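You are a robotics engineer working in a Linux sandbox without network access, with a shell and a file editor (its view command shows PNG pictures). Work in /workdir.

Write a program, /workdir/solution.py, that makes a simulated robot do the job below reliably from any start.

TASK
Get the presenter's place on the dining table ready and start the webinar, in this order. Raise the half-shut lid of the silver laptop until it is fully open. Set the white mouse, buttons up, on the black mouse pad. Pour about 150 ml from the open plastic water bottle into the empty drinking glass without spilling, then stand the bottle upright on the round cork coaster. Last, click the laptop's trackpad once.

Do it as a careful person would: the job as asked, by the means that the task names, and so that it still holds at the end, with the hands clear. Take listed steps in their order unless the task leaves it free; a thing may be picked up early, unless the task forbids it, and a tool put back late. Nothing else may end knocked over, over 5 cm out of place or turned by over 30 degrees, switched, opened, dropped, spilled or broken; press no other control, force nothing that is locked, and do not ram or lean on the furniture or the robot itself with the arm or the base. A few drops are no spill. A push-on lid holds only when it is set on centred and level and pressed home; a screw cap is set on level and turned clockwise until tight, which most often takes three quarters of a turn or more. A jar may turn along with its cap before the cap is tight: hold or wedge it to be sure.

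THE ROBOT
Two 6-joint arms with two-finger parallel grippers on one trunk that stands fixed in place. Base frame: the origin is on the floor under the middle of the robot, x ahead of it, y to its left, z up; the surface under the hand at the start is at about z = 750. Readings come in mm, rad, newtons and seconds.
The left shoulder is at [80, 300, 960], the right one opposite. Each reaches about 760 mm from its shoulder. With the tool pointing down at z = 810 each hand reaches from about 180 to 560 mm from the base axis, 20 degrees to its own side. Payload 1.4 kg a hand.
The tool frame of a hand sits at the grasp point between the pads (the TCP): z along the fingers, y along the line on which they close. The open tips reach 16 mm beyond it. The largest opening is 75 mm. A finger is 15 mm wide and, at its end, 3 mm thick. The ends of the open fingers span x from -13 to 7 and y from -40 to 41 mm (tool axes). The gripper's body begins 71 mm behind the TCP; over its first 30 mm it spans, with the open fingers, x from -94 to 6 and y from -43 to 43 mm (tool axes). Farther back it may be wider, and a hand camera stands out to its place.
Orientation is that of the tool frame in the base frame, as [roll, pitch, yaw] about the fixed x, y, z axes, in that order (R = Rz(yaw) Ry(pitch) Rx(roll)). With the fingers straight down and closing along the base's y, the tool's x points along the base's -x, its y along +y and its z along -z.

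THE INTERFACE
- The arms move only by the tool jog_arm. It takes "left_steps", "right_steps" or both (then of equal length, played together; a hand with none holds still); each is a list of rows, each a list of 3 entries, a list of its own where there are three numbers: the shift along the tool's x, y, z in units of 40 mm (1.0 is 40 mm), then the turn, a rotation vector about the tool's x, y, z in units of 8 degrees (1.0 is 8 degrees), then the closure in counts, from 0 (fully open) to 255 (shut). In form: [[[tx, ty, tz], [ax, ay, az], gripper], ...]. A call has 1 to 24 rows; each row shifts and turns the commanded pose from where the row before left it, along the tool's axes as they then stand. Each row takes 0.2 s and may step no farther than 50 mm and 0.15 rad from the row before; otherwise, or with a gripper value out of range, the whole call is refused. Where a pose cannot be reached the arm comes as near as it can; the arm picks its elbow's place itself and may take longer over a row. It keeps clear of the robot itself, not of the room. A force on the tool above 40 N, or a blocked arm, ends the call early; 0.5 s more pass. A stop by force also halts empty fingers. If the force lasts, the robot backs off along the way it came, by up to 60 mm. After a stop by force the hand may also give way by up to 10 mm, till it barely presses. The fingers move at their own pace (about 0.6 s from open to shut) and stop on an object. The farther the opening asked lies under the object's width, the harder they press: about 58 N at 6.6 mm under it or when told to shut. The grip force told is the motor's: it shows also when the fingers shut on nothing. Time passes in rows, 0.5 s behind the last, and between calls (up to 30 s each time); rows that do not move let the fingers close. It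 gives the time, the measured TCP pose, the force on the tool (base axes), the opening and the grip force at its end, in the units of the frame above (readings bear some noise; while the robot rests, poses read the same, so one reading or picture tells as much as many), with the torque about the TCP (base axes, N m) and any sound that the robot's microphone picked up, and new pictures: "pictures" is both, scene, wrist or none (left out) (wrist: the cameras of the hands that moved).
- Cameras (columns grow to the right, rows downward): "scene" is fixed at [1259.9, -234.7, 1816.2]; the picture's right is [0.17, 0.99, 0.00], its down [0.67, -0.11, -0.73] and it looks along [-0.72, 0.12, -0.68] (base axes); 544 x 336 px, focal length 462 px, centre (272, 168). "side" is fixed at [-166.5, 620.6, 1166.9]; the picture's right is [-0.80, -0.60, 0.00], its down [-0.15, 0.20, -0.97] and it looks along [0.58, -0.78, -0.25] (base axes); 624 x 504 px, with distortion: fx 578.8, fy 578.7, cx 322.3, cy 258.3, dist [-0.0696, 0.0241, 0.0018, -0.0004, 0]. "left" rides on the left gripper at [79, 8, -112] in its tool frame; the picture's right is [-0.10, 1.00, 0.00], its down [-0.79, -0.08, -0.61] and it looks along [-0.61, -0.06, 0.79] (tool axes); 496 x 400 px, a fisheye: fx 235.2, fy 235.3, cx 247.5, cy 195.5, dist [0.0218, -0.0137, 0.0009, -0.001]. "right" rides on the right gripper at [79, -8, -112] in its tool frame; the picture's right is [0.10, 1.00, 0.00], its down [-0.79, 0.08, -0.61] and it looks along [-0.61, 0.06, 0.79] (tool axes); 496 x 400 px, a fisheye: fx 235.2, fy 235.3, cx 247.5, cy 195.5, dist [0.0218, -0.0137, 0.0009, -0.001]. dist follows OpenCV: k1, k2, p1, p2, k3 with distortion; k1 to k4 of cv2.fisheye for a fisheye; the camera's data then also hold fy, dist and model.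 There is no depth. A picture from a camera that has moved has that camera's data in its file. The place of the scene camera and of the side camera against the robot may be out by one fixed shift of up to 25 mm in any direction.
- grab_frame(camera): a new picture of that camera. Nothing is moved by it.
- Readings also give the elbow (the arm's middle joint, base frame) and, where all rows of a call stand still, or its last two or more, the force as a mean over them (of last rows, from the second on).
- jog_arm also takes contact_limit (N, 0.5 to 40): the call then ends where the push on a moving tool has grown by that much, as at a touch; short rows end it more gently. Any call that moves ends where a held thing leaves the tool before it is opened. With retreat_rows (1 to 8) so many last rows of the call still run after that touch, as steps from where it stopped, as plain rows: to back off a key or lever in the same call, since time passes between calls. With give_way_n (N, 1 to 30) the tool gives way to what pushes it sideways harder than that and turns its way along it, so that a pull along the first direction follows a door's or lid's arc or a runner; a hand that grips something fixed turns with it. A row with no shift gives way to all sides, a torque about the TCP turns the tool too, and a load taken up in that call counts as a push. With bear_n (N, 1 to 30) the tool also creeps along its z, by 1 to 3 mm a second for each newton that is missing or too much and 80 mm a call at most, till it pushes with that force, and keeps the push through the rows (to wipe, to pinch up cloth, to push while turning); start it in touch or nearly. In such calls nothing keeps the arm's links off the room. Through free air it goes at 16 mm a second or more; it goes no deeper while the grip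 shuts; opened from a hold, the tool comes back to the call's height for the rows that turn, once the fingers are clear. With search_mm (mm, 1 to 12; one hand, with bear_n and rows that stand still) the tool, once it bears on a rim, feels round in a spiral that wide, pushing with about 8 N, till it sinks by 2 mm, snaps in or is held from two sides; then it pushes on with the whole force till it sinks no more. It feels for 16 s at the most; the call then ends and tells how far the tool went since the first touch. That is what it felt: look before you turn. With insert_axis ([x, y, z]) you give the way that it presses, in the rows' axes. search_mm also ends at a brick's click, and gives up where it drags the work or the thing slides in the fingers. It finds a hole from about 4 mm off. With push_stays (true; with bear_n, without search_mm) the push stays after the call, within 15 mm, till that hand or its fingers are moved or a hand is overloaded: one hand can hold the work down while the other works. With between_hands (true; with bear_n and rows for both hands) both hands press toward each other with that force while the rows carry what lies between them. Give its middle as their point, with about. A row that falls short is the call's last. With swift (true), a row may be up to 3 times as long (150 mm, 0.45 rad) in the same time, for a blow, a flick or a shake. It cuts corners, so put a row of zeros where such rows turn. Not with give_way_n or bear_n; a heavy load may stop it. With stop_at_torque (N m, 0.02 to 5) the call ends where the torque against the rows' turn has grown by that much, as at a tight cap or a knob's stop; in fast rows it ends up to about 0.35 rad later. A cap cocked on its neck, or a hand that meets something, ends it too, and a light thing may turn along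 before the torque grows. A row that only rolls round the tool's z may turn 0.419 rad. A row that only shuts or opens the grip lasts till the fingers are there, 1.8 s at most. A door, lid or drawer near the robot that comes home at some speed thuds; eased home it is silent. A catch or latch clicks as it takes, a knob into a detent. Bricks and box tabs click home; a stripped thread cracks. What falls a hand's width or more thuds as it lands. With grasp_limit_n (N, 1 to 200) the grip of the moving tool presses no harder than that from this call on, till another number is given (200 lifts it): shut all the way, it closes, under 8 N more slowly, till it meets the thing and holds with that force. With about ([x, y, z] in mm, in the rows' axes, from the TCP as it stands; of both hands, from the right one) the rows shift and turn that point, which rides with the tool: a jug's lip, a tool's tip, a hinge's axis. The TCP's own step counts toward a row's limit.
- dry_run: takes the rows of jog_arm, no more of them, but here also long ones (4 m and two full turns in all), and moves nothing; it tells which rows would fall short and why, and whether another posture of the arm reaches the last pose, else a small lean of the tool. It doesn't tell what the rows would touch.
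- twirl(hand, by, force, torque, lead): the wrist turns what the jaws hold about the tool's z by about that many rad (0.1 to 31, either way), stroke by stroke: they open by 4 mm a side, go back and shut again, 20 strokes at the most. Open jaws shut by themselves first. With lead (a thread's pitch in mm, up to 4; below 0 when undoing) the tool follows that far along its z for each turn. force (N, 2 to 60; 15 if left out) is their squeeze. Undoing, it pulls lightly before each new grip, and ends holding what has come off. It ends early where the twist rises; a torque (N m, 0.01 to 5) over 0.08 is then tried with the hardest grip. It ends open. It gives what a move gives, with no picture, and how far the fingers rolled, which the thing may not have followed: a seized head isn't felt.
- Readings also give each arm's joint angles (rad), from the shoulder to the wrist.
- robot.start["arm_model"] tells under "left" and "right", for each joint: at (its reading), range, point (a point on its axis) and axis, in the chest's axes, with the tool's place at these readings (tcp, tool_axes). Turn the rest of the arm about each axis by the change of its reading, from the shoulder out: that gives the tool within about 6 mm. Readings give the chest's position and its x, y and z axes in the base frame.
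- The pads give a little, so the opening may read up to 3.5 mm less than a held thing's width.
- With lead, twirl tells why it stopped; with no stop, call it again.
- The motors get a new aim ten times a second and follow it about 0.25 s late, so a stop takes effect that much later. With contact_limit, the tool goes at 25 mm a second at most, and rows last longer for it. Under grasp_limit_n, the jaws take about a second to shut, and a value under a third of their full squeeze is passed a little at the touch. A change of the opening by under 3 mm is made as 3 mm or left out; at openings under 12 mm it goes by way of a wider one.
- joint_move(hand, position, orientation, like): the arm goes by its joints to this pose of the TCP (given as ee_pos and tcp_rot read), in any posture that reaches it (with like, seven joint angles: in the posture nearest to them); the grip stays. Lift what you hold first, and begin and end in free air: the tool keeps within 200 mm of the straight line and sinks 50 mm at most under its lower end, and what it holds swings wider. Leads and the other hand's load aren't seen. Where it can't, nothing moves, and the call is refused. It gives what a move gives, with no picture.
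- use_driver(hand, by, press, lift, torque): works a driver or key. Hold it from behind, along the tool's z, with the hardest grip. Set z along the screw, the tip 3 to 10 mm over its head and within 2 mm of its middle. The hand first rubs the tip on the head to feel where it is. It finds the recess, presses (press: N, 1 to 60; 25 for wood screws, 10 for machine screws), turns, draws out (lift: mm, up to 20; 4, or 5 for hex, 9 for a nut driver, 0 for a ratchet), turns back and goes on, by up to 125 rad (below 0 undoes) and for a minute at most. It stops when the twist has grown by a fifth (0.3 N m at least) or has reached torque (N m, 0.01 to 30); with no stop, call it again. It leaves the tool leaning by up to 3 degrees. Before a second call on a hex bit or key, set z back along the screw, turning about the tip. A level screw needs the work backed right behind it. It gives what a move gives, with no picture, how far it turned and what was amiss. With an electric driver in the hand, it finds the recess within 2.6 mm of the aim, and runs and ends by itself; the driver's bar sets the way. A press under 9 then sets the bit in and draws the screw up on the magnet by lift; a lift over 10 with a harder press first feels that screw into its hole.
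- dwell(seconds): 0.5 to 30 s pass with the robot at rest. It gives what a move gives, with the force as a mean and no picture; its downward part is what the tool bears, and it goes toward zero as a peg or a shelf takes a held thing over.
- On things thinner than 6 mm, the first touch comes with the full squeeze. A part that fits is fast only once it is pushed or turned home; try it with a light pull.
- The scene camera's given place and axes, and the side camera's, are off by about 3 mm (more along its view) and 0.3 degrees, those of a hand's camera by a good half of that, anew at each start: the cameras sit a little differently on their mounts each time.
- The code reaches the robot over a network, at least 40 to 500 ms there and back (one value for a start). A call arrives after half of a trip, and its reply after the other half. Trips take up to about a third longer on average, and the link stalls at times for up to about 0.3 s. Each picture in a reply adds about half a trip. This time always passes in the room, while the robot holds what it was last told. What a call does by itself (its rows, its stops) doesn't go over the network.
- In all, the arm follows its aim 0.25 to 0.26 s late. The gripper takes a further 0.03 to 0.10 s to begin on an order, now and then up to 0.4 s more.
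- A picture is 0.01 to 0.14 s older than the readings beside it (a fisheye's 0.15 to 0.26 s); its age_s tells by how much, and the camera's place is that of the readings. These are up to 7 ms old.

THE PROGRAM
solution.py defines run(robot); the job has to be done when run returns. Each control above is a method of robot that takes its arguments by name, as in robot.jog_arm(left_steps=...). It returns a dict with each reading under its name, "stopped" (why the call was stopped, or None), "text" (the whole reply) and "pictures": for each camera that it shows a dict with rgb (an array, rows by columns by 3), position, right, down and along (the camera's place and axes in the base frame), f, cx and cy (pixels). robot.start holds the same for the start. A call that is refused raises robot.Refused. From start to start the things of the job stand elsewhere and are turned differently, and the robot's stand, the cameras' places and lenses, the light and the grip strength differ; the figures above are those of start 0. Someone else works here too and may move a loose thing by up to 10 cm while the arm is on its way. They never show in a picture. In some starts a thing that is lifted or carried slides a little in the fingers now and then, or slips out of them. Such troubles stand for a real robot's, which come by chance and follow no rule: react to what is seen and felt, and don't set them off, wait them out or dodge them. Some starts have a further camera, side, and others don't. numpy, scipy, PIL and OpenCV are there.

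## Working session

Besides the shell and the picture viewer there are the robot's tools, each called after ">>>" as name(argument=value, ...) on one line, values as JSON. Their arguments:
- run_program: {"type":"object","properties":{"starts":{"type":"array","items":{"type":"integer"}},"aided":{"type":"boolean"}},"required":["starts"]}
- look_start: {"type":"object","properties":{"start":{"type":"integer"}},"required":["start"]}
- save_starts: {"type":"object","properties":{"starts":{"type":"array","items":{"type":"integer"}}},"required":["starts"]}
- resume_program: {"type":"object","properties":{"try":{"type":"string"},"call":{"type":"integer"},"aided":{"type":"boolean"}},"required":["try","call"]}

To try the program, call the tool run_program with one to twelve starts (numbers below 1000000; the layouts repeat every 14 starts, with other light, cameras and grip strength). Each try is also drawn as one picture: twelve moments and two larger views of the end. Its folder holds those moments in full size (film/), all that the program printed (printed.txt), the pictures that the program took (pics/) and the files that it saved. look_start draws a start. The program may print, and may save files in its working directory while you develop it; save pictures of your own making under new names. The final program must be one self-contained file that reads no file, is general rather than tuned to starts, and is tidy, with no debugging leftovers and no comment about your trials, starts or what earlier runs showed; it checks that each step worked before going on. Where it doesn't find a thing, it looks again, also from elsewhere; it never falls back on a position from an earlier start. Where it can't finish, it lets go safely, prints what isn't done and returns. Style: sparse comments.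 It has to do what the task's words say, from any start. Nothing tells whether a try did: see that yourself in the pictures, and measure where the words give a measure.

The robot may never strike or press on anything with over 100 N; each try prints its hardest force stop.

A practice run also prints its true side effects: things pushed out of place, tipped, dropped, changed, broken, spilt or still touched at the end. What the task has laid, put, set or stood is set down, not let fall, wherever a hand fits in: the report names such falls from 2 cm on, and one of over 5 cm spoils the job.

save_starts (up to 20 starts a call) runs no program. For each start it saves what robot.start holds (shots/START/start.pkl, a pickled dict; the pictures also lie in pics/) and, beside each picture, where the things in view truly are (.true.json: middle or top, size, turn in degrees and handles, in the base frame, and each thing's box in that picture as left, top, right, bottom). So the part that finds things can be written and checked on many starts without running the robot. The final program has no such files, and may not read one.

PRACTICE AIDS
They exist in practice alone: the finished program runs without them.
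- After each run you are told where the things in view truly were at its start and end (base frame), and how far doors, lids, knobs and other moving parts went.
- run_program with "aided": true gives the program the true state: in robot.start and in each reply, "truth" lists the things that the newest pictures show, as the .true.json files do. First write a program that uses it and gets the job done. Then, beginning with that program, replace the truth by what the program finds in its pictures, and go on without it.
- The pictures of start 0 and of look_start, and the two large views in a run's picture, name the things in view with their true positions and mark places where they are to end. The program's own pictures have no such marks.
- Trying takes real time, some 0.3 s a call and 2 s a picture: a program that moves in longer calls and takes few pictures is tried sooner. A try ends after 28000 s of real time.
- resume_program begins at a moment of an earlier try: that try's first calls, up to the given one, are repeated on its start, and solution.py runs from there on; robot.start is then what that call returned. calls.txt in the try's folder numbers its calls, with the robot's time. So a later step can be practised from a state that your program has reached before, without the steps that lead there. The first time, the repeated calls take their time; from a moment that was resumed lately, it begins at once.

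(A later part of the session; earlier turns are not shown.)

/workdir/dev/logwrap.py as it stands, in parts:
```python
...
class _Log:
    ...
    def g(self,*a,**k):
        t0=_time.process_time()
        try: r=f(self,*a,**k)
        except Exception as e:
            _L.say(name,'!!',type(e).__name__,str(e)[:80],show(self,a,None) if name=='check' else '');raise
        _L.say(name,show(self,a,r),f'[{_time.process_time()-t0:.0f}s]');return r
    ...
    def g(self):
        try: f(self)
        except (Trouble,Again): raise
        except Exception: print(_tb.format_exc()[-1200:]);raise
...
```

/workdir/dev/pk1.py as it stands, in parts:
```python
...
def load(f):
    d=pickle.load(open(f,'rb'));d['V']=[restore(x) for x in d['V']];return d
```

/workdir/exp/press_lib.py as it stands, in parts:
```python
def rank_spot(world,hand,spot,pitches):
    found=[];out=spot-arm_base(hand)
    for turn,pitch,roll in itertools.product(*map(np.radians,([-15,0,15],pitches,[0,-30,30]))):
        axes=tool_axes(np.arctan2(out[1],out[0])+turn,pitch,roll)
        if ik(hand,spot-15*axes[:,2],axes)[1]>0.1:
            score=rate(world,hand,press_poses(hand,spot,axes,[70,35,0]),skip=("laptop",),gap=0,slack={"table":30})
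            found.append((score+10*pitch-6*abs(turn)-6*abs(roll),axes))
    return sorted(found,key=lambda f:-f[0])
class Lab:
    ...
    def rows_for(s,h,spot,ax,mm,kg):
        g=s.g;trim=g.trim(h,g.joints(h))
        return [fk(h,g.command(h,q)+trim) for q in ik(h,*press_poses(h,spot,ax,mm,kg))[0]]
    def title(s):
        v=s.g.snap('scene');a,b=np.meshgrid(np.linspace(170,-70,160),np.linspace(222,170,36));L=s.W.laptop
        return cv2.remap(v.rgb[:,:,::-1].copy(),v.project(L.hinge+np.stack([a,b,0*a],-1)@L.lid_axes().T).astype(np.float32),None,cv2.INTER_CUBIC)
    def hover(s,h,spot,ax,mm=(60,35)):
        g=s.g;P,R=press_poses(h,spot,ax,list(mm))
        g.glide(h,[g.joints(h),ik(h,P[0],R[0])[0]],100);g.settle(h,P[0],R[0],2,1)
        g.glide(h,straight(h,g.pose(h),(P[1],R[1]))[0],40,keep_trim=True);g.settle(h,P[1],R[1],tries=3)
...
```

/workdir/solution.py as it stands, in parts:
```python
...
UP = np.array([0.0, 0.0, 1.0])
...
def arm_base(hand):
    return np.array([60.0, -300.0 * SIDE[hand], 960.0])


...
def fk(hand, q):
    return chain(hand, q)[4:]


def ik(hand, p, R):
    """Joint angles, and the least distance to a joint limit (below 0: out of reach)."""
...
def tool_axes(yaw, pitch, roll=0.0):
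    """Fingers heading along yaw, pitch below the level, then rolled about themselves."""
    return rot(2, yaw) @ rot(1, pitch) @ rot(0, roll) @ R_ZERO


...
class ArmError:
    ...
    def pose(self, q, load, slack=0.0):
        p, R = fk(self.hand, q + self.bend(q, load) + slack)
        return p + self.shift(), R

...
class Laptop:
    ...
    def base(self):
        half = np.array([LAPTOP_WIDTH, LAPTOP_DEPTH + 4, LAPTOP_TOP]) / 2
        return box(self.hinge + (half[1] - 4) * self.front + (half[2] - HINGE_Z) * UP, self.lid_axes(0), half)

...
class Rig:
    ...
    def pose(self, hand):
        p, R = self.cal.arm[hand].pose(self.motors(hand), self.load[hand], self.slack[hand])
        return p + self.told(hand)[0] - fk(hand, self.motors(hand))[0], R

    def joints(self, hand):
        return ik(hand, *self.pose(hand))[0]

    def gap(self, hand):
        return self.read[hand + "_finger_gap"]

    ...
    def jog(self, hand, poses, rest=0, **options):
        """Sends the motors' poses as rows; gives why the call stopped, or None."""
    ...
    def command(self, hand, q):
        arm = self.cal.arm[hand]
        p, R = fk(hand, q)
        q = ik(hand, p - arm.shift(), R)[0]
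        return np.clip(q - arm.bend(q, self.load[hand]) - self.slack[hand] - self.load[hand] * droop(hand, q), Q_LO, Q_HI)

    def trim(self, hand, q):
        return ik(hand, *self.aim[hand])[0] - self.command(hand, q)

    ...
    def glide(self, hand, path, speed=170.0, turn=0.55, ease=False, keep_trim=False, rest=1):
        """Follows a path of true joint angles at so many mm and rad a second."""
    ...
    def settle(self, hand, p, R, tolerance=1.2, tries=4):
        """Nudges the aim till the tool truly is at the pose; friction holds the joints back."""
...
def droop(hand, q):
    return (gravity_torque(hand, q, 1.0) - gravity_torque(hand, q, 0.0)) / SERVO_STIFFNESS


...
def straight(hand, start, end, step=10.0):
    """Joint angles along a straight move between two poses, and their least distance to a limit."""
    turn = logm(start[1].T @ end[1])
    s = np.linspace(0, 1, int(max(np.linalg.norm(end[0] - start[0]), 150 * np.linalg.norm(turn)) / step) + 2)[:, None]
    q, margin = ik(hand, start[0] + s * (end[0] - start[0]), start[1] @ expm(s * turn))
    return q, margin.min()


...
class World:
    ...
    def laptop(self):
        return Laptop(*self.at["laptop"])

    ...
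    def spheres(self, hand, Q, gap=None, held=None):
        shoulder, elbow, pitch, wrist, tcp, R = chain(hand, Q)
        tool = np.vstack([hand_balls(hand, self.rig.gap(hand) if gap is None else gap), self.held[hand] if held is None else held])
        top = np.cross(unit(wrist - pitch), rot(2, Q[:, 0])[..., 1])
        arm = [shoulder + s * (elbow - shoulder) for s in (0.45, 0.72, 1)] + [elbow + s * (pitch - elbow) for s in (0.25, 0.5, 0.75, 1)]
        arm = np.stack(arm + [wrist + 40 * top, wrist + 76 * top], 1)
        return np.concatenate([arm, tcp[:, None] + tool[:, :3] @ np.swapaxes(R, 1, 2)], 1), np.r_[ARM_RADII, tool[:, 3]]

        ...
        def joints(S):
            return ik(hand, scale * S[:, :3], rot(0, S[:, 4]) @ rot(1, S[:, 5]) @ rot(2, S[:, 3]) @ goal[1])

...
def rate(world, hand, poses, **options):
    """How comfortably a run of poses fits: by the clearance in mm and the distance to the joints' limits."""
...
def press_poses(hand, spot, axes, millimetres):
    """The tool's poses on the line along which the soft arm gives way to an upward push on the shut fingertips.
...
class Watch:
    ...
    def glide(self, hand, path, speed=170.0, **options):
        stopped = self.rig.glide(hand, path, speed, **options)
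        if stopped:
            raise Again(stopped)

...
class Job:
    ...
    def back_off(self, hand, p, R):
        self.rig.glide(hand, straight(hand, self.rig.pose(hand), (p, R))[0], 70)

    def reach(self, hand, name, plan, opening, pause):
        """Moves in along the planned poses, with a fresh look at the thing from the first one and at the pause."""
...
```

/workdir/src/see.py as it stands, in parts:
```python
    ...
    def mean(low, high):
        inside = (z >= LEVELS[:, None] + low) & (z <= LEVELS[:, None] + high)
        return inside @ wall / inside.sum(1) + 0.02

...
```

```bash
cd /workdir; ls -la exp/ | tail -30; for f in e11 e12 e13 e14 e15; do echo "== $f"; sed -n '/^def run\|^PROF/,$p' exp/$f.py | cut -c1-260; done; python3 - <<'E'
import json,glob
f=sorted(glob.glob('shots/0/**/*scene.true.json',recursive=True))[0]
for t in json.load(open(f)) if isinstance(json.load(open(f)),list) else json.load(open(f)).get('things',[]):
    if 'laptop' in t.get('name','') or 'track' in t.get('name',''): print(t)
E
```

```text
total 108
drwxr-xr-x  2 agent agent 4096 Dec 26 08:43 .
drwxr-xr-x 13 agent agent 4096 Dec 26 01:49 ..
-rw-r--r--  1 agent agent 2743 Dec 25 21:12 _t.py
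-rw-r--r--  1 agent agent 1525 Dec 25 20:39 common.py
-rw-r--r--  1 agent agent 1645 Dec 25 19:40 e1.py
-rw-r--r--  1 agent agent 2479 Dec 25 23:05 e10.py
-rw-r--r--  1 agent agent 1458 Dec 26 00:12 e11.py
-rw-r--r--  1 agent agent 1970 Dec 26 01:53 e12.py
-rw-r--r--  1 agent agent 1642 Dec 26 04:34 e13.py
-rw-r--r--  1 agent agent 2850 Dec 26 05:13 e14.py
-rw-r--r--  1 agent agent 3813 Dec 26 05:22 e15.py
-rw-r--r--  1 agent agent 4160 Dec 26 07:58 e16.py
-rw-r--r--  1 agent agent 5462 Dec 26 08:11 e17.py
-rw-r--r--  1 agent agent 4479 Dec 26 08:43 e18.py
-rw-r--r--  1 agent agent 2195 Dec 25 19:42 e2.py
-rw-r--r--  1 agent agent  825 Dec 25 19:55 e3.py
-rw-r--r--  1 agent agent 2182 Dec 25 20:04 e4.py
-rw-r--r--  1 agent agent 2754 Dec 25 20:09 e5.py
-rw-r--r--  1 agent agent 3358 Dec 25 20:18 e6.py
-rw-r--r--  1 agent agent  974 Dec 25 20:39 e7.py
-rw-r--r--  1 agent agent 4259 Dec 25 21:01 e8.py
-rw-r--r--  1 agent agent 1218 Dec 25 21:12 e9.py
-rw-r--r--  1 agent agent 2055 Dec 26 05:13 press_lib.py
== e11
def run(robot):
    job=Job(robot);job.watch.survey();job.open_lid();job.take_stock();g=job.rig;W=job.world;rng=np.random.default_rng(1)
    job.watch.check('laptop');job.keep_near(*W.laptop.front_corners())
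    h,spot,best=job.choose(rank_presses);yaw=np.arctan2(*(spot-arm_base(h))[1::-1]);sign=np.sign(ik(h,spot,best)[0][5])
    for pitch,roll in ((33,60),(38,30),(42,0)):
        axes=tool_axes(yaw,np.radians(pitch),sign*np.radians(roll))
        P,R=press_poses(h,spot,axes,[90,60,35]);g.fingers(h,0)
        if roll==60: job.watch.travel(h,ik(h,P[0],R[0])[0])
        else: job.move(h,P[0],R[0])
        job.move(h,P[2],R[2]);g.look(h);out={};zs=[]
        for i in range(48):
            until=(0,-7,-14)[i%3];dz=rng.uniform(-2,2);s=spot+rng.uniform(-1,1,3)*[8,8,0]+dz*UP
            ax=tool_axes(yaw+rng.uniform(-.1,.1),np.radians(pitch+rng.uniform(0,2)),sign*np.radians(roll))
            P,R=press_poses(h,s,ax,[50,35]);g.anchor(h)
            g.glide(h,[g.joints(h),*ik(h,P,R)[0]],80);g.settle(h,P[1],R[1],2,1)
            job.clicks=0;n=len(robot.log);job.press(h,s,ax,until);st=any(r[2]['stopped'] for r in robot.log[n:])
            o=f"{job.clicks}{'s' if st else ''}{'+' if g.read.get('heard') and not st else ''}"
            out.setdefault(until,[]).append('.' if o=='1' else f'{o}({dz:.0f})')
        print(pitch,roll,*(f"{k}: {''.join(v)}" for k,v in out.items()))
        job.back_off(h,*(x[0] for x in press_poses(h,spot,axes,[90])))
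== e12
def run(robot):
    job=Job(robot);job.watch.survey();job.open_lid();job.take_stock();g=job.rig;W=job.world;rng=np.random.default_rng(1)
    job.watch.check('laptop');job.keep_near(*W.laptop.front_corners())
    h,spot,best=job.choose(rank_presses);yaw=np.arctan2(*(spot-arm_base(h))[1::-1]);sign=np.sign(ik(h,spot,best)[0][5])
    job.reach(h,"laptop",lambda:press_poses(h,spot,best,[90,60,35]),0,1)
    def rows_for(s,ax,mm,kg):
        trim=g.trim(h,g.joints(h))
        return [fk(h,g.command(h,q)+trim) for q in ik(h,*press_poses(h,s,ax,mm,kg))[0]]
    mm=[14,8,4,0,-4,-8,-12,-16,-20,-24,-30];o=[]
    for m,row in zip(mm,rows_for(spot,best,mm,0)):
        a=g.aim[h];g.jog(h,[(a[0]+(row[0]-a[0])*f,a[1]@expm(f*logm(a[1].T@row[1]))) for f in (.5,1)],1)
        p,R=g.pose(h);tip=min((p+R@[x,y,15.5])[2] for x in(-5,7) for y in(-3,3))
        o.append(f"{m}:{tip-766:.1f}/{robot.T['trackpad'].get('now')}{'c'*(g.read.get('heard') or '').count('click')}")
    print(*o)
    V={'cur':([28,21,14,7,0,-7,-7,-7,-7],[0]*6+[.15,.45,.7]),
       'slow':([28,21,15,10,6,2,-2,-6,-6,-6,-6],[0]*8+[.15,.4,.6]),
       'hard':([28,21,14,7,0,-7,-7,-7],[0]*6+[.3,.6])}
    out={}
    for i in range(96):
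        v=list(V)[i%3];dz=rng.uniform(-6,6);s=spot+rng.uniform(-1,1,3)*[8,8,0]+dz*UP
        ax=rot(2,rng.uniform(-.1,.1))@best
        P,R=press_poses(h,s,ax,[60,35])
        g.glide(h,[g.joints(h),ik(h,P[0],R[0])[0]],100);g.settle(h,P[0],R[0],2,1)
        g.glide(h,straight(h,g.pose(h),(P[1],R[1]))[0],40,keep_trim=True);g.settle(h,P[1],R[1],tries=3)
        rows=rows_for(s,ax,*V[v]);st=g.jog(h,rows);n=(g.read.get('heard') or '').count('click')
        if not st: g.jog(h,rows[-2:-5:-1]+rows[1::-1])
        o=f"{n}{'s' if st else ''}{'+' if g.read.get('heard') and not st else ''}"
        out.setdefault(v,[]).append('.' if o=='1' else f'{o}({dz:.0f})')
    for k,v in out.items(): print(k,''.join(v))
    job.back_off(h,*(x[0] for x in press_poses(h,spot,best,[90])))
== e13
def run(robot):
    job=Job(robot);job.watch.survey();job.open_lid();job.take_stock();g=job.rig;W=job.world;rng=np.random.default_rng(1)
    job.watch.check('laptop');job.keep_near(*W.laptop.front_corners())
    h,spot,best=job.choose(rank_presses)
    job.reach(h,"laptop",lambda:press_poses(h,spot,best,[90,60,35]),0,1)
    def rows_for(s,ax,mm,kg):
        trim=g.trim(h,g.joints(h))
        return [fk(h,g.command(h,q)+trim) for q in ik(h,*press_poses(h,s,ax,mm,kg))[0]]
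    def title():
        v=g.snap('scene');a,b=np.meshgrid(np.linspace(170,-70,160),np.linspace(222,170,36));L=W.laptop
        return cv2.remap(v.rgb[:,:,::-1].copy(),v.project(L.hinge+np.stack([a,b,0*a],-1)@L.lid_axes().T).astype(np.float32),None,cv2.INTER_CUBIC)
    out=[(None,0,'',title())]
    for i in range(40):
        dz=rng.uniform(-6,6);s=spot+rng.uniform(-1,1,3)*[8,8,0]+dz*UP
        ax=rot(2,rng.uniform(-.1,.1))@best
        P,R=press_poses(h,s,ax,[60,35])
        g.glide(h,[g.joints(h),ik(h,P[0],R[0])[0]],100);g.settle(h,P[0],R[0],2,1)
        g.glide(h,straight(h,g.pose(h),(P[1],R[1]))[0],40,keep_trim=True);g.settle(h,P[1],R[1],tries=3)
        rows=rows_for(s,ax,[28,21,15,10,6,2,-2,-6,-6,-6,-6],[0]*8+[.15,.4,.6]);st=g.jog(h,rows);n=(g.read.get('heard') or '').count('click')
        t1=title() if i<20 else None
        if not st: g.jog(h,rows[-2:-5:-1]+rows[1::-1])
        out.append((t1,dz,f"{n}{'s' if st else ''}{'+' if g.read.get('heard') and not st else ''}",title()))
    print(''.join(o[2] for o in out))
    import pickle;pickle.dump(out,open('titles.pkl','wb'))
    job.back_off(h,*(x[0] for x in press_poses(h,spot,best,[90])))
== e14
def run(robot):
    s=Lab(robot);h=s.h;T=[s.title()];W=s.W
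    for i in range(4): s.hover(h,s.spot,s.best);print(s.poke(h,s.spot,s.best));T.append(s.title())
    L=W.laptop;key=L.hinge-72.6*L.along+120.5*L.front+3*UP
    r=rank_spot(W,h,key,range(50,86,5));print(key,r[0][0],r[0][1][:,2],robot.T.get('left arrow key'))
    for i in range(2): s.hover(h,key,r[0][1]);print(s.poke(h,key,r[0][1]));T.append(s.title())
    o=other_hand(h);b=np.array(robot.T['clicker back button']['handles'][0]);r=rank_spot(W,o,b,range(50,86,5));print(b,r[0][0],r[0][1][:,2])
    s.job.reach(o,"laptop",lambda:press_poses(o,b,r[0][1],[90,60,35]),0,1)
    for i in range(2): s.hover(o,b,r[0][1]);print(s.poke(o,b,r[0][1]));T.append(s.title())
    cv2.imwrite('titles.png',cv2.resize(np.vstack(T),None,fx=1.5,fy=1.5))
== e15
PROF={'A':([28,21,15,10,6,2,-2,-6,-6,-6,-6],[0]*8+[.15,.4,.6]),
 'B':([28,21,15,10,6,2,-2,-6,-10,-14,-18,-18,-18],[0]*11+[.2,.45]),
 'C':([28,21,15,11,8,5,2,-1,-4,-7,-10,-13,-16,-20,-26,-34,-46,-62,-80],[0]*19),
 'D':([28,21,15,-10,-40,-70,-80],[0]*7)}
def run(robot):
    s=Lab(robot);h=s.h;W=s.W;g=s.g;rng=np.random.default_rng(int(abs(s.spot[0])*10));out=[('start',0,'',s.title())]
    L=W.laptop;key=L.hinge-72.6*L.along+120.5*L.front+3*UP
    kax=rank_spot(W,h,key,range(50,86,5))[0][1]
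    def poke(spot,ax,mm,kg):
        rows=s.rows_for(h,spot,ax,mm,np.array(kg));st=g.jog(h,rows);n=(g.read.get('heard') or '').count('click')
        depth=np.array(mm)-125*np.array(kg)
        if not st: g.jog(h,s.back(h,spot,ax,depth[-1]))
        return f"{n}{'s' if st else ''}{'+' if g.read.get('heard') and not st else ''}"
    def back(h,spot,ax,d):
        return [fk(h,g.command(h,q)+s.trim) for q in ik(h,*press_poses(h,spot,ax,[m for m in(-56,-25,-6,21,28) if m>d]))[0]]
    s.back=back
    import pickle
    for i in range(96):
        v=list(PROF)[i%len(PROF)];dz=rng.uniform(-8,8);heard=''
        for _ in range(3):
            p=s.spot+rng.uniform(-1,1,3)*[8,8,0]+dz*UP;ax=rot(2,rng.uniform(-.1,.1))@s.best
            s.hover(h,p,ax);s.trim=g.trim(h,g.joints(h));heard+=poke(p,ax,*PROF[v])
        P,R=press_poses(h,key,kax,[60]);g.glide(h,[g.joints(h),ik(h,P[0],R[0])[0]],100)
        out.append((v,dz,heard,s.title()))
        s.hover(h,key,kax);rows=s.rows_for(h,key,kax,[20,5,-15,-40,-50,-20,10,28],0)
        for _ in range(2): g.jog(h,rows*3)
        if i%8==7: out.append(('reset',0,'',s.title()))
        del robot.log[1:]
    pickle.dump(out,open('titles.pkl','wb'))
    s.job.back_off(h,*(x[0] for x in press_poses(h,s.spot,s.best,[90])))
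{'name': 'laptop lid', 'centre': [596.0, 61.0, 847.0], 'handles': [[640.0, 139.0, 935.0]], 'moves': 'turns', 'axis': [0.87, -0.49, 0.0], 'pivot': [560.0, -4.0, 763.0], 'now': 44.8, 'shut_open': [0.0, 105.0], 'box': [300, 193, 402, 316]}
{'name': 'trackpad', 'centre': [651.0, 159.0, 765.0], 'handles': [[651.0, 159.0, 766.0]], 'moves': 'slides', 'axis': [0.0, 0.0, -1.0], 'now': -0.0, 'shut_open': [0.0, 1.0], 'box': [380, 267, 407, 309]}
```

```bash
cd /workdir; for d in runs/029_* runs/03[0-2]_* runs/037_*; do echo "== $d"; head -c 700 $d/printed.txt; done 2>/dev/null | head -120; cat dev/build.sh
```

```text
== runs/029_start121
1111111111111111111111111111111111111111
== runs/030_start121
398.1 [732.6, 191.9, 791.7] click [-0.4, 0.8, 7.3] [1.0]
400.2 [738.6, 193.4, 804.1] None [5.9, -1.6, -1.9] [-0.0]
== runs/031_start121
397.5 [735.4, 192.0, 799.2] None [-5.2, 2.1, 2.7] [-0.0]
398.8 [734.2, 192.8, 795.2] click [0.7, -0.2, 3.4] [0.8]
400.4 [733.8, 193.0, 792.0] None [6.4, -2.0, 5.8] [1.0]
402.5 [739.2, 191.8, 805.2] None [-6.4, 1.4, -0.9] [-0.0]
== runs/032_start121
('1', ['trackpad'])
('1', ['trackpad'])
('1', ['trackpad'])
('1', ['trackpad'])
[654.2 184.4 766. ] 38.74321673967866 [ 0.6 -0.1 -0.8] {'name': 'left arrow key', 'centre': [656.0, 185.0, 765.0], 'handles': [[656.0, 185.0, 767.0]], 'moves': 'slides', 'axis': [0.0, 0.0, -1.0], 'now': -0.0, 'shut_open': [0.0, 2.0]}
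('1+', ['left arrow key'])
('1+', ['left arrow key'])
[ 656. -550.  770.] 32.73459915658282 [ 0.5 -0.4 -0.8]
('1', ['clicker back button'])
('1', ['clicker back button'])
== runs/037_start121
(800.8, None, [-0.0])
1.0 (797.7, None, [-0.0]) 10
1.25 (797.2, None, [-0.0]) 14
1.5 (799.4, None, [-0.0]) 18
1.75 (798.4, None, [-0.0]) 19
2.0 (799.1, None, [-0.0]) 20
2.25 (799.8, None, [-0.0]) 21
2.5 (800.5, None, [-0.0]) 21
2.75 (797.3, None, [-0.0]) 53
#!/bin/bash
# usage: build.sh [exp file]   (no argument: logged build; "final": plain build)
cd /workdir; : > solution.py; first=1
for f in $(cat src/ORDER); do [ -f src/$f.py ] || continue; [ $first = 1 ] || printf '\n\n' >> solution.py; first=0; cat src/$f.py >> solution.py; done
if [ "$1" != final ]; then [ -n "$1" ] && cat $1 >> solution.py; cat dev/logwrap.py >> solution.py; fi
python3 -m py_compile solution.py && wc -l solution.py
```

```bash
cd /workdir; head -c 300 runs/035_start*/printed.txt | grep -v '^$' | cut -c1-200; grep -n "def jog" -A42 src/rig.py; grep -n "def settle" -A28 src/rig.py; grep -n "def fingers" -A12 src/rig.py; grep -n "def reach" -A32 src/job.py; grep -n "def back_off" -A14 src/job.py; grep -n "    def move" -A14 src/job.py; cat dev/logwrap.py
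```

```text
==> runs/035_start110/printed.txt <==
(np.float64(36.19621774833135), array([  0.,  24., -75.]), np.float64(10.498756086851813))
==> runs/035_start111/printed.txt <==
(np.float64(36.19621774833135), array([  0.,  24., -75.]), np.float64(10.498756086851927))
==> runs/035_start112/printed.txt <==
(np.float64(36.19621774833134), array([ 0., 24., 75.]), np.float64(10.4987560868517))
==> runs/035_start114/printed.txt <==
(np.float64(35.94353535498164), array([ 0., 24., 75.]), np.float64(10.498756086851927))
==> runs/035_start115/printed.txt <==
(np.float64(36.19621774833135), array([  0.,  24., -75.]), np.float64(10.498756086851927))
==> runs/035_start121/printed.txt <==
(np.float64(36.19621774833136), array([ 0., 24., 75.]), np.float64(10.49875608685204))
61:    def jog(self, hand, poses, rest=0, **options):
62-        """Sends the motors' poses as rows; gives why the call stopped, or None."""
63-        if poses:
64-            self.anchor(hand)
65-        rows, (p0, R0) = [], self.aim[hand]
66-        for p, R in poses:
67-            rows.append([(R0.T @ (p - p0) / 40).tolist(), (logm(R0.T @ R) / np.radians(8)).tolist(), self.grip[hand]])
68-            p0, R0 = p, R
69-        rows += [[STILL, STILL, self.grip[hand]]] * rest
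70-        try:
71-            self.read = self.robot.jog_arm(**{hand + "_steps": rows}, **options)
72-            stopped = "the arm fell short" if "out of reach" in self.read["text"] else self.read["stopped"]
73-        except self.robot.Refused as reason:
74-            stopped = str(reason)
75-        self.aim[hand] = p0, R0
76-        if stopped:
77-            self.relax(hand)
78-        return stopped
79-
80-    def relax(self, hand):
81-        self.aim[hand] = fk(hand, self.command(hand, self.joints(hand)))
82-        self.adrift.add(hand)
83-
84-    def anchor(self, hand):
85-        """After a stop the robot's own aim is unknown; a joint move on the spot sets it anew."""
86-        if hand in self.adrift:
87-            p, R = self.aim[hand]
88-            with contextlib.suppress(self.robot.Refused):
89-                self.read = self.robot.joint_move(hand=hand, position=p.tolist(), like=to_reading(hand, self.motors(hand)),
90-                                                  orientation=Rotation.from_matrix(R).as_euler("xyz").tolist())
91-                self.adrift.discard(hand)
92-
93-    def command(self, hand, q):
94-        arm = self.cal.arm[hand]
95-        p, R = fk(hand, q)
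96-        q = ik(hand, p - arm.shift(), R)[0]
97-        return np.clip(q - arm.bend(q, self.load[hand]) - self.slack[hand] - self.load[hand] * droop(hand, q), Q_LO, Q_HI)
98-
99-    def trim(self, hand, q):
100-        return ik(hand, *self.aim[hand])[0] - self.command(hand, q)
101-
102-    def lag(self, hand):
103-        return ik(hand, *self.told(hand))[0] - ik(hand, *self.aim[hand])[0]
130:    def settle(self, hand, p, R, tolerance=1.2, tries=4):
131-        """Nudges the aim till the tool truly is at the pose; friction holds the joints back."""
132-        goal = ik(hand, p, R)[0]
133-        for _ in range(tries):
134-            here, axes = self.pose(hand)
135-            if np.linalg.norm(here - p) + 60 * np.linalg.norm(logm(axes.T @ R)) < tolerance + 0.5:
136-                break
137-            q = ik(hand, *self.aim[hand])[0] + 0.85 * np.clip(goal - self.joints(hand), -0.03, 0.03)
138-            if self.jog(hand, [fk(hand, np.clip(q, Q_LO, Q_HI))], 1):
139-                break
140-        return np.linalg.norm(self.pose(hand)[0] - p)
141-
142-    def fingers(self, hand, opening, **options):
143-        self.grip[hand] = int(np.clip(255 * (1 - opening / 75), 0, 255))
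144-        self.jog(hand, [], 3, **options)
145-        return self.gap(hand)
146-
147-
148-def droop(hand, q):
149-    return (gravity_torque(hand, q, 1.0) - gravity_torque(hand, q, 0.0)) / SERVO_STIFFNESS
150-
151-
152-def densify(path, step=0.03):
153-    path = np.asarray(path, float)
154-    parts = [np.linspace(a, b, int(np.abs(b - a).max() / step) + 2)[1:] for a, b in zip(path[:-1], path[1:])]
155-    return np.concatenate([path[:1]] + parts)
156-
157-
158-def straight(hand, start, end, step=10.0):
142:    def fingers(self, hand, opening, **options):
143-        self.grip[hand] = int(np.clip(255 * (1 - opening / 75), 0, 255))
144-        self.jog(hand, [], 3, **options)
145-        return self.gap(hand)
146-
147-
148-def droop(hand, q):
149-    return (gravity_torque(hand, q, 1.0) - gravity_torque(hand, q, 0.0)) / SERVO_STIFFNESS
150-
151-
152-def densify(path, step=0.03):
153-    path = np.asarray(path, float)
154-    parts = [np.linspace(a, b, int(np.abs(b - a).max() / step) + 2)[1:] for a, b in zip(path[:-1], path[1:])]
85:    def reach(self, hand, name, plan, opening, pause):
86-        """Moves in along the planned poses, with a fresh look at the thing from the first one and at the pause."""
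87-        P, R = plan()
88-        entry = P[0], R[0]
89-        self.rig.fingers(hand, opening)
90-        self.watch.travel(hand, ik(hand, *entry)[0])
91-        try:
92-            for k in (0, pause):
93-                if k:
94-                    self.move(hand, P[k], R[k], keep_trim=True)
95-                self.watch.check(name)
96-                P, R = plan()
97-                if np.linalg.norm(logm(R[0].T @ entry[1])) > 0.25:
98-                    raise Again(f"the {name} has turned")
99-                self.rig.settle(hand, P[k], R[k])
100-            self.move(hand, P[-1], R[-1], 40, keep_trim=True)
101-            if self.rig.settle(hand, P[-1], R[-1], tries=3) > 8:
102-                raise Again(f"the hand did not get to the {name}")
103-        except Again:
104-            self.back_off(hand, *entry)
105-            raise
106-        return entry
107-
108-    def take(self, hand, name, grip, entry, force, width, kg):
109-        rig, opening = self.rig, self.rig.gap(hand)
110-        if abs(rig.fingers(hand, 0, grasp_limit_n=force) - width) > 6:
111-            rig.fingers(hand, opening)
112-            self.back_off(hand, *entry)
113-            raise Again(f"the fingers missed the {name}")
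114-        self.hand, self.thing, self.grip, self.width = hand, name, grip, rig.gap(hand)
115-        self.world.held[hand] = bottle_balls(grip) if name == "bottle" else mouse_balls(grip)
116-        rig.load[hand] = kg
117-        del self.at[name]
82:    def back_off(self, hand, p, R):
83-        self.rig.glide(hand, straight(hand, self.rig.pose(hand), (p, R))[0], 70)
84-
85-    def reach(self, hand, name, plan, opening, pause):
86-        """Moves in along the planned poses, with a fresh look at the thing from the first one and at the pause."""
87-        P, R = plan()
88-        entry = P[0], R[0]
89-        self.rig.fingers(hand, opening)
90-        self.watch.travel(hand, ik(hand, *entry)[0])
91-        try:
92-            for k in (0, pause):
93-                if k:
94-                    self.move(hand, P[k], R[k], keep_trim=True)
95-                self.watch.check(name)
96-                P, R = plan()
79:    def move(self, hand, p, R, speed=60.0, **options):
80-        self.watch.glide(hand, straight(hand, self.rig.pose(hand), (p, R))[0], speed, **options)
81-
82-    def back_off(self, hand, p, R):
83-        self.rig.glide(hand, straight(hand, self.rig.pose(hand), (p, R))[0], 70)
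84-
85-    def reach(self, hand, name, plan, opening, pause):
86-        """Moves in along the planned poses, with a fresh look at the thing from the first one and at the pause."""
87-        P, R = plan()
88-        entry = P[0], R[0]
89-        self.rig.fingers(hand, opening)
90-        self.watch.travel(hand, ik(hand, *entry)[0])
91-        try:
92-            for k in (0, pause):
93-                if k:
--
250:    def move_mouse(self):
251-        world, at = self.world, self.at
252-        if self.thing != "mouse":
253-            self.watch.check("mouse", "pad")
254-            self.keep_near(at["mouse"], at["pad"], world.laptop.hinge)
255-            hand, hold = self.choose(rank_mouse_holds, self.seat("pad"))
256-            entry = self.reach(hand, "mouse", lambda: from_above(mouse_pose(at["mouse"], hold)), 70, 2)
257-            self.take(hand, "mouse", hold, entry, 20, 56, 0.09)
258-        self.put_mouse(self.seat("pad"), "pad")
259-        self.watch.check("mouse")
260-
261-    def put_mouse(self, spot, *base):
262-        hand = self.hand
263-        score, place = rank_mouse_puts(self.world, hand, spot, self.grip, self.rig.joints(hand)[5])[0]
264-        if score < 0:


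import pickle as _pickle, traceback as _tb, time as _time
np.set_printoptions(precision=1,suppress=True,linewidth=200)
_NAMES={'glass':'drinking glass','bottle':'water bottle','coaster':'cork coaster','pad':'mouse pad','mouse':'computer mouse','laptop':'laptop lid'}
class _Log:
    def __init__(self, robot):
        self._r=robot; self.start=robot.start; self.Refused=robot.Refused; self.notes=[]; self.T={}; self.trace=[]
        self.log=[('start',None,self.start)]
    def __getattr__(self,name):
        f=getattr(self._r,name)
        def call(**k):
            r=f(**k); self.log.append((name,k,r))
            self.T.update({t['name']:t for t in r.get('truth') or []})
            if r.get('heard'): self.say('HEARD',r['heard'])
            if r.get('stopped'): self.say('STOP',r['stopped'][:100])
            return r
        return call
    def say(self,*a): self.trace.append(f'{len(self.log)-1} '+' '.join(str(x) for x in a))
    def errs(self,at):
        out=[]
        for n,s in at.items():
            t=self.T.get(_NAMES[n])
            if t is None: out.append(f'{n[:3]} {s[:2].round()}');continue
            d=s[:2]-np.array(t['pivot' if n=='laptop' else 'centre'][:2])
            out.append(f'{n[:3]} {d[0]:.0f},{d[1]:.0f}'+(f' {np.degrees(s[3]):.1f}/{t["now"]}' if n=='laptop' else ''))
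        return '; '.join(out)
_L=None
def _wrap(cls,name,show):
    f=getattr(cls,name)
    def g(self,*a,**k):
        t0=_time.process_time()
        try: r=f(self,*a,**k)
        except Exception as e:
            _L.say(name,'!!',type(e).__name__,str(e)[:80],show(self,a,None) if name=='check' else '');raise
        _L.say(name,show(self,a,r),f'[{_time.process_time()-t0:.0f}s]');return r
    setattr(cls,name,g)
_fmt=lambda x:str([np.round(y,2).tolist() if not isinstance(y,str) else y for y in x if not (isinstance(y,np.ndarray) and y.ndim>1)])
_wrap(Watch,'check',lambda s,a,r:f'{a} '+_L.errs(s.at))
_wrap(Watch,'survey',lambda s,a,r:f'{s.lost} '+_L.errs(s.at))
_wrap(Watch,'seek',lambda s,a,r:f'{a} '+_L.errs(s.at))
_wrap(Job,'choose',lambda s,a,r:a[0].__name__+_fmt(r))
_wrap(Job,'plan_bottle',lambda s,a,r:_fmt(r))
_wrap(Job,'reach',lambda s,a,r:f'{a[:2]} err {s.rig.pose(a[0])[0]-a[2]()[0][-1]}')
_wrap(Job,'take',lambda s,a,r:f'{a[:2]} gap {s.width} weigh {s.rig.weigh(a[0]):.2f} z {s.rig.pose(a[0])[0][2]:.0f} {_L.T.get(_NAMES[a[1]],{}).get("foot_top_z")}')
_wrap(Job,'carry',lambda s,a,r:f'err {s.rig.pose(s.hand)[0]-a[0]}')
_wrap(Job,'set_down',lambda s,a,r:f'{a[0]}')
def _grip(s,a,r):
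    p,R=s.rig.pose(s.hand);foot,axis=bottle_grip(*s.grip);t=_L.T.get('water bottle')
    return f'{np.degrees(s.grip[0]):.1f} {np.array(s.grip[1:])} tilt {np.degrees(np.arccos((R@axis)[2])):.1f} load {s.rig.load[s.hand]:.2f}'+(f' true {t["tilt"]} err {p+R@(foot+106.5*axis)-t["centre"]}' if t else '')
_wrap(Job,'sight_grip',_grip)
_wrap(Job,'plan_pour',lambda s,a,r:f'{np.degrees(r[:2])} cost {r[2][0][0]:.1f} eye {(lambda p,R:p+R@CAMERA_AT)(*fk(other_hand(s.hand),r[2][0][1]))-s.at["glass"]}')
def _gauge(s,a,r):
    v=a[0];_L.notes.append(('gauge',len(_L.log)-1,v.pos,v.R,s.glass,s.before.pos,s.before.R))
    return f'{r} wet {s.wet} t {_L.log[-2][2].get("time_s")} tilt {_L.T.get("water bottle",{}).get("tilt")}'
_wrap(Gauge,'update',_gauge)
for _n in ('open_lid','move_mouse','pour','stand_bottle','click','put_aside','right_bottle'): _wrap(Job,_n,lambda s,a,r:f'END t={s.rig.read["time_s"]}')
def _try(f):
    def g(self):
        try: f(self)
        except (Trouble,Again): raise
        except Exception: print(_tb.format_exc()[-1200:]);raise
    return g
Job.work,Job.finish=_try(Job.work),_try(Job.finish)
_run=run
def run(robot):
    global _L
    L=_L=_Log(robot)
    try: _run(L)
    except Exception: print(_tb.format_exc()[-900:])
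    finally:
        _pickle.dump(L.log,open('log.pkl','wb')); _pickle.dump(L.notes,open('notes.pkl','wb')); open('trace.txt','w').write('\n'.join(L.trace)+'\n')
```

```bash
cd /workdir; python3 - <<'E'
import pickle,numpy as np,glob
def width(c):
    try:
        c=c.astype(float);teal=(c[...,1]-c[...,2]>30).mean(1)>0.35;y=np.nonzero(teal)[0]
        c=c[y.min()+2:y.max()-1];x=np.nonzero((c[...,1]-c[...,2]>30).mean(0)>0.5)[0];c=c[:,x.min()+2:x.max()-8]
        x=np.nonzero(np.sort(c[...,2],0)[-3:].mean(0)>110)[0];return x.max()-x.min()
    except Exception: return np.nan
for f in sorted(glob.glob('runs/033_*/titles.pkl')):
    out=pickle.load(open(f,'rb'));w0=width(out[0][3])
    print(f,' '.join(f'{o[0][0]}{100*width(o[3])/w0:.0f}' for o in out))
E
```

```text
runs/033_start110/titles.pkl s100 A70 B41 C70 D70 A70 B70 C70 D70 r98 A69 B41 C46 D70 A69 B69 C40 D69 r98 A40 B69 C69 D70 A70 B69 C69 D69 r98 A69 B69 C66 D40 A40 B40 C35 D38 r37 A37 B37 C37 D36 A36 B32 C35 D35 r87 A59 B30 C58 D58 A57 B57 C52 D2 rnan A2 B1 C0 Dnan Anan Bnan Cnan Dnan rnan Anan Bnan Cnan Dnan Anan Bnan Cnan Dnan rnan Anan Bnan Cnan Dnan Anan Bnan Cnan Dnan rnan Anan Bnan Cnan Dnan Anan Bnan Cnan Dnan rnan Anan Bnan Cnan Dnan Anan Bnan Cnan Dnan rnan Anan Bnan Cnan Dnan Anan Bnan Cnan Dnan rnan
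runs/033_start114/titles.pkl s100 A70 B69 C67 D46 A70 B45 C69 D69 r101 A70 B70 C70 D69 A69 B70 C69 D69 r99 A117 B69 C120 D120 A119 B121 C119 D118 r119 A117 B118 C118 D115 A115 B115 C116 D116 r117 A116 B115 C82 D10 A72 B75 C75 D74 r74 A74 B70 C65 D63 A60 B58 C58 D51 r51 A6 B6 C31 D58 A58 B58 C58 Dnan rnan Anan Bnan Cnan Dnan Anan Bnan Cnan Dnan rnan Anan Bnan Cnan Dnan Anan Bnan Cnan Dnan rnan Anan Bnan Cnan Dnan Anan Bnan Cnan Dnan rnan Anan Bnan Cnan Dnan Anan Bnan Cnan Dnan rnan Anan Bnan Cnan Dnan Anan Bnan Cnan Dnan rnan
runs/033_start121/titles.pkl s100 A70 B69 C69 D69 A69 B41 C41 D69 r98 A69 B40 C69 D69 A69 B69 C69 D68 r97 A40 B40 C68 D68 A68 B68 C68 D68 r96 A40 B68 C68 D67 A67 B66 C39 D67 r95 A39 B66 C66 D66 A66 B66 C39 D64 r93 A55 B12 C2 D0 Anan B0 C0 Dnan rnan Anan Bnan Cnan Dnan Anan Bnan Cnan Dnan rnan Anan Bnan Cnan Dnan Anan Bnan Cnan Dnan rnan Anan Bnan Cnan Dnan Anan Bnan Cnan Dnan rnan Anan Bnan Cnan Dnan Anan Bnan Cnan Dnan rnan Anan Bnan Cnan Dnan Anan Bnan Cnan Dnan rnan Anan Bnan Cnan Dnan Anan Bnan Cnan Dnan rnan
<stdin>:5: RuntimeWarning: Mean of empty slice.
numpy/_core/_methods.py:136: RuntimeWarning: invalid value encountered in divide
  ret = um.true_divide(
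```

```bash
cd /workdir; cat exp/press_lib.py > exp/e19.py; cat >> exp/e19.py <<'E'
def tips(gap): return np.array([[x,y,15.5] for x in(-5,7) for y in(-3-gap/2,3+gap/2)])
def pp(hand,spot,axes,mm,gap):
    c=tips(gap)@axes.T
    q=ik(hand,spot-c[c[:,2]<c[:,2].min()+1].mean(0),axes)[0];by=droop(hand,q)
    k=np.linalg.norm(fk(hand,q+by/2)[0]-fk(hand,q-by/2)[0])
    return fk(hand,q+np.outer(-np.array(mm)/k,by))
def rank_side(world,hand,spot,gap):
    found=[];out=spot-arm_base(hand)
    for turn,pitch,roll in itertools.product(*map(np.radians,([-15,0,15],range(24,60,3),[-75,75]))):
        axes=tool_axes(np.arctan2(out[1],out[0])+turn,pitch,roll);poses=pp(hand,spot,axes,[70,35,0],gap)
        if ik(hand,*poses)[1].min()>0.1:
            c,r=world.spheres(hand,ik(hand,*poses)[0][2:],gap)
            heel=(world.laptop.base()(c[0])-r)[np.linalg.norm(c[0]-spot,axis=1)>75].min()
            score=rate(world,hand,poses,skip=("laptop",),gap=gap,slack={"table":10})
            found.append((score+2*min(heel,10)-30*pitch-6*abs(turn),np.degrees([turn,pitch,roll]),heel,axes))
    return sorted(found,key=lambda f:-f[0])
GAP=36;N=9
def run(robot):
    import pickle
    s=Lab(robot);h=s.h;W=s.W;g=s.g;rng=np.random.default_rng(int(abs(s.spot[0])*10));out=[('start',[],'',s.title())]
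    L=W.laptop;key=L.hinge-72.6*L.along+120.5*L.front+3*UP
    kax=rank_spot(W,h,key,range(50,86,5))[0][1]
    s.job.back_off(h,*(x[0] for x in press_poses(h,s.spot,s.best,[110])))
    r=rank_side(W,h,s.spot,GAP);print(r[0][:3]);ax=r[0][3]
    s.job.reach(h,"laptop",lambda:pp(h,s.spot,ax,[70,45,20],GAP),0,1)
    def tip():
        p,R=g.pose(h);return (p+tips(0)@R.T)[:,2].min()-766
    for i in range(N):
        heard='';H=[]
        for k in range(3):
            spot=s.spot+rng.uniform(-1,1,3)*[6,6,2]
            P,R=pp(h,spot,ax,[70,25,0],GAP)
            if k==0 and i: g.glide(h,[g.joints(h),*ik(h,P[:2],R[:2])[0]],100);g.settle(h,P[1],R[1],3,1)
            g.glide(h,straight(h,g.pose(h),(P[2],R[2]))[0],40,keep_trim=True);g.settle(h,P[2],R[2],3,2)
            z=tip();trim=g.trim(h,g.joints(h))
            def rows(mm): return [fk(h,g.command(h,q)+trim) for q in ik(h,*pp(h,spot,ax,mm,GAP))[0]]
            g.grip[h]=0;st=g.jog(h,[],1);n=(g.read.get('heard') or '').count('click');heard+=str(n)+('s' if st else '')
            H.append((z,tip(),g.gap(h),g.read[h+'_contact_force'][2]))
            if not n: st=g.jog(h,rows([-20,-40,-60]));heard+='>'+str((g.read.get('heard') or '').count('click'))
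            g.grip[h]=255;g.jog(h,rows([15,28] if n else [-35,-10,15,28]))
            if g.read.get('heard'): heard+='+'
        P,R=pp(h,s.spot,ax,[70],GAP);P2,R2=press_poses(h,key,kax,[60]);g.glide(h,[g.joints(h),ik(h,P[0],R[0])[0],ik(h,P2[0],R2[0])[0]],100)
        out.append(('o',H,heard,s.title()))
        s.hover(h,key,kax);rows=s.rows_for(h,key,kax,[20,5,-15,-35,-45,-20,10,28],0)
        for _ in range(2): g.jog(h,rows*(3-_))
        g.glide(h,[g.joints(h),ik(h,P2[0],R2[0])[0]],100)
        if i%3==2: out.append(('reset',[],'',s.title()))
        del robot.log[1:]
        pickle.dump(out,open('titles.pkl','wb'))
    print(' '.join(o[2] for o in out))
E
dev/build.sh exp/e19.py; grep -n "def press_poses" solution.py; sed -i 's/press_poses(h,spot,ax,mm,kg)/press_poses(h,spot,ax,mm)/' exp/e19.py; dev/build.sh exp/e19.py
```

```text
2025 solution.py
977:def press_poses(hand, spot, axes, millimetres):
2025 solution.py
```

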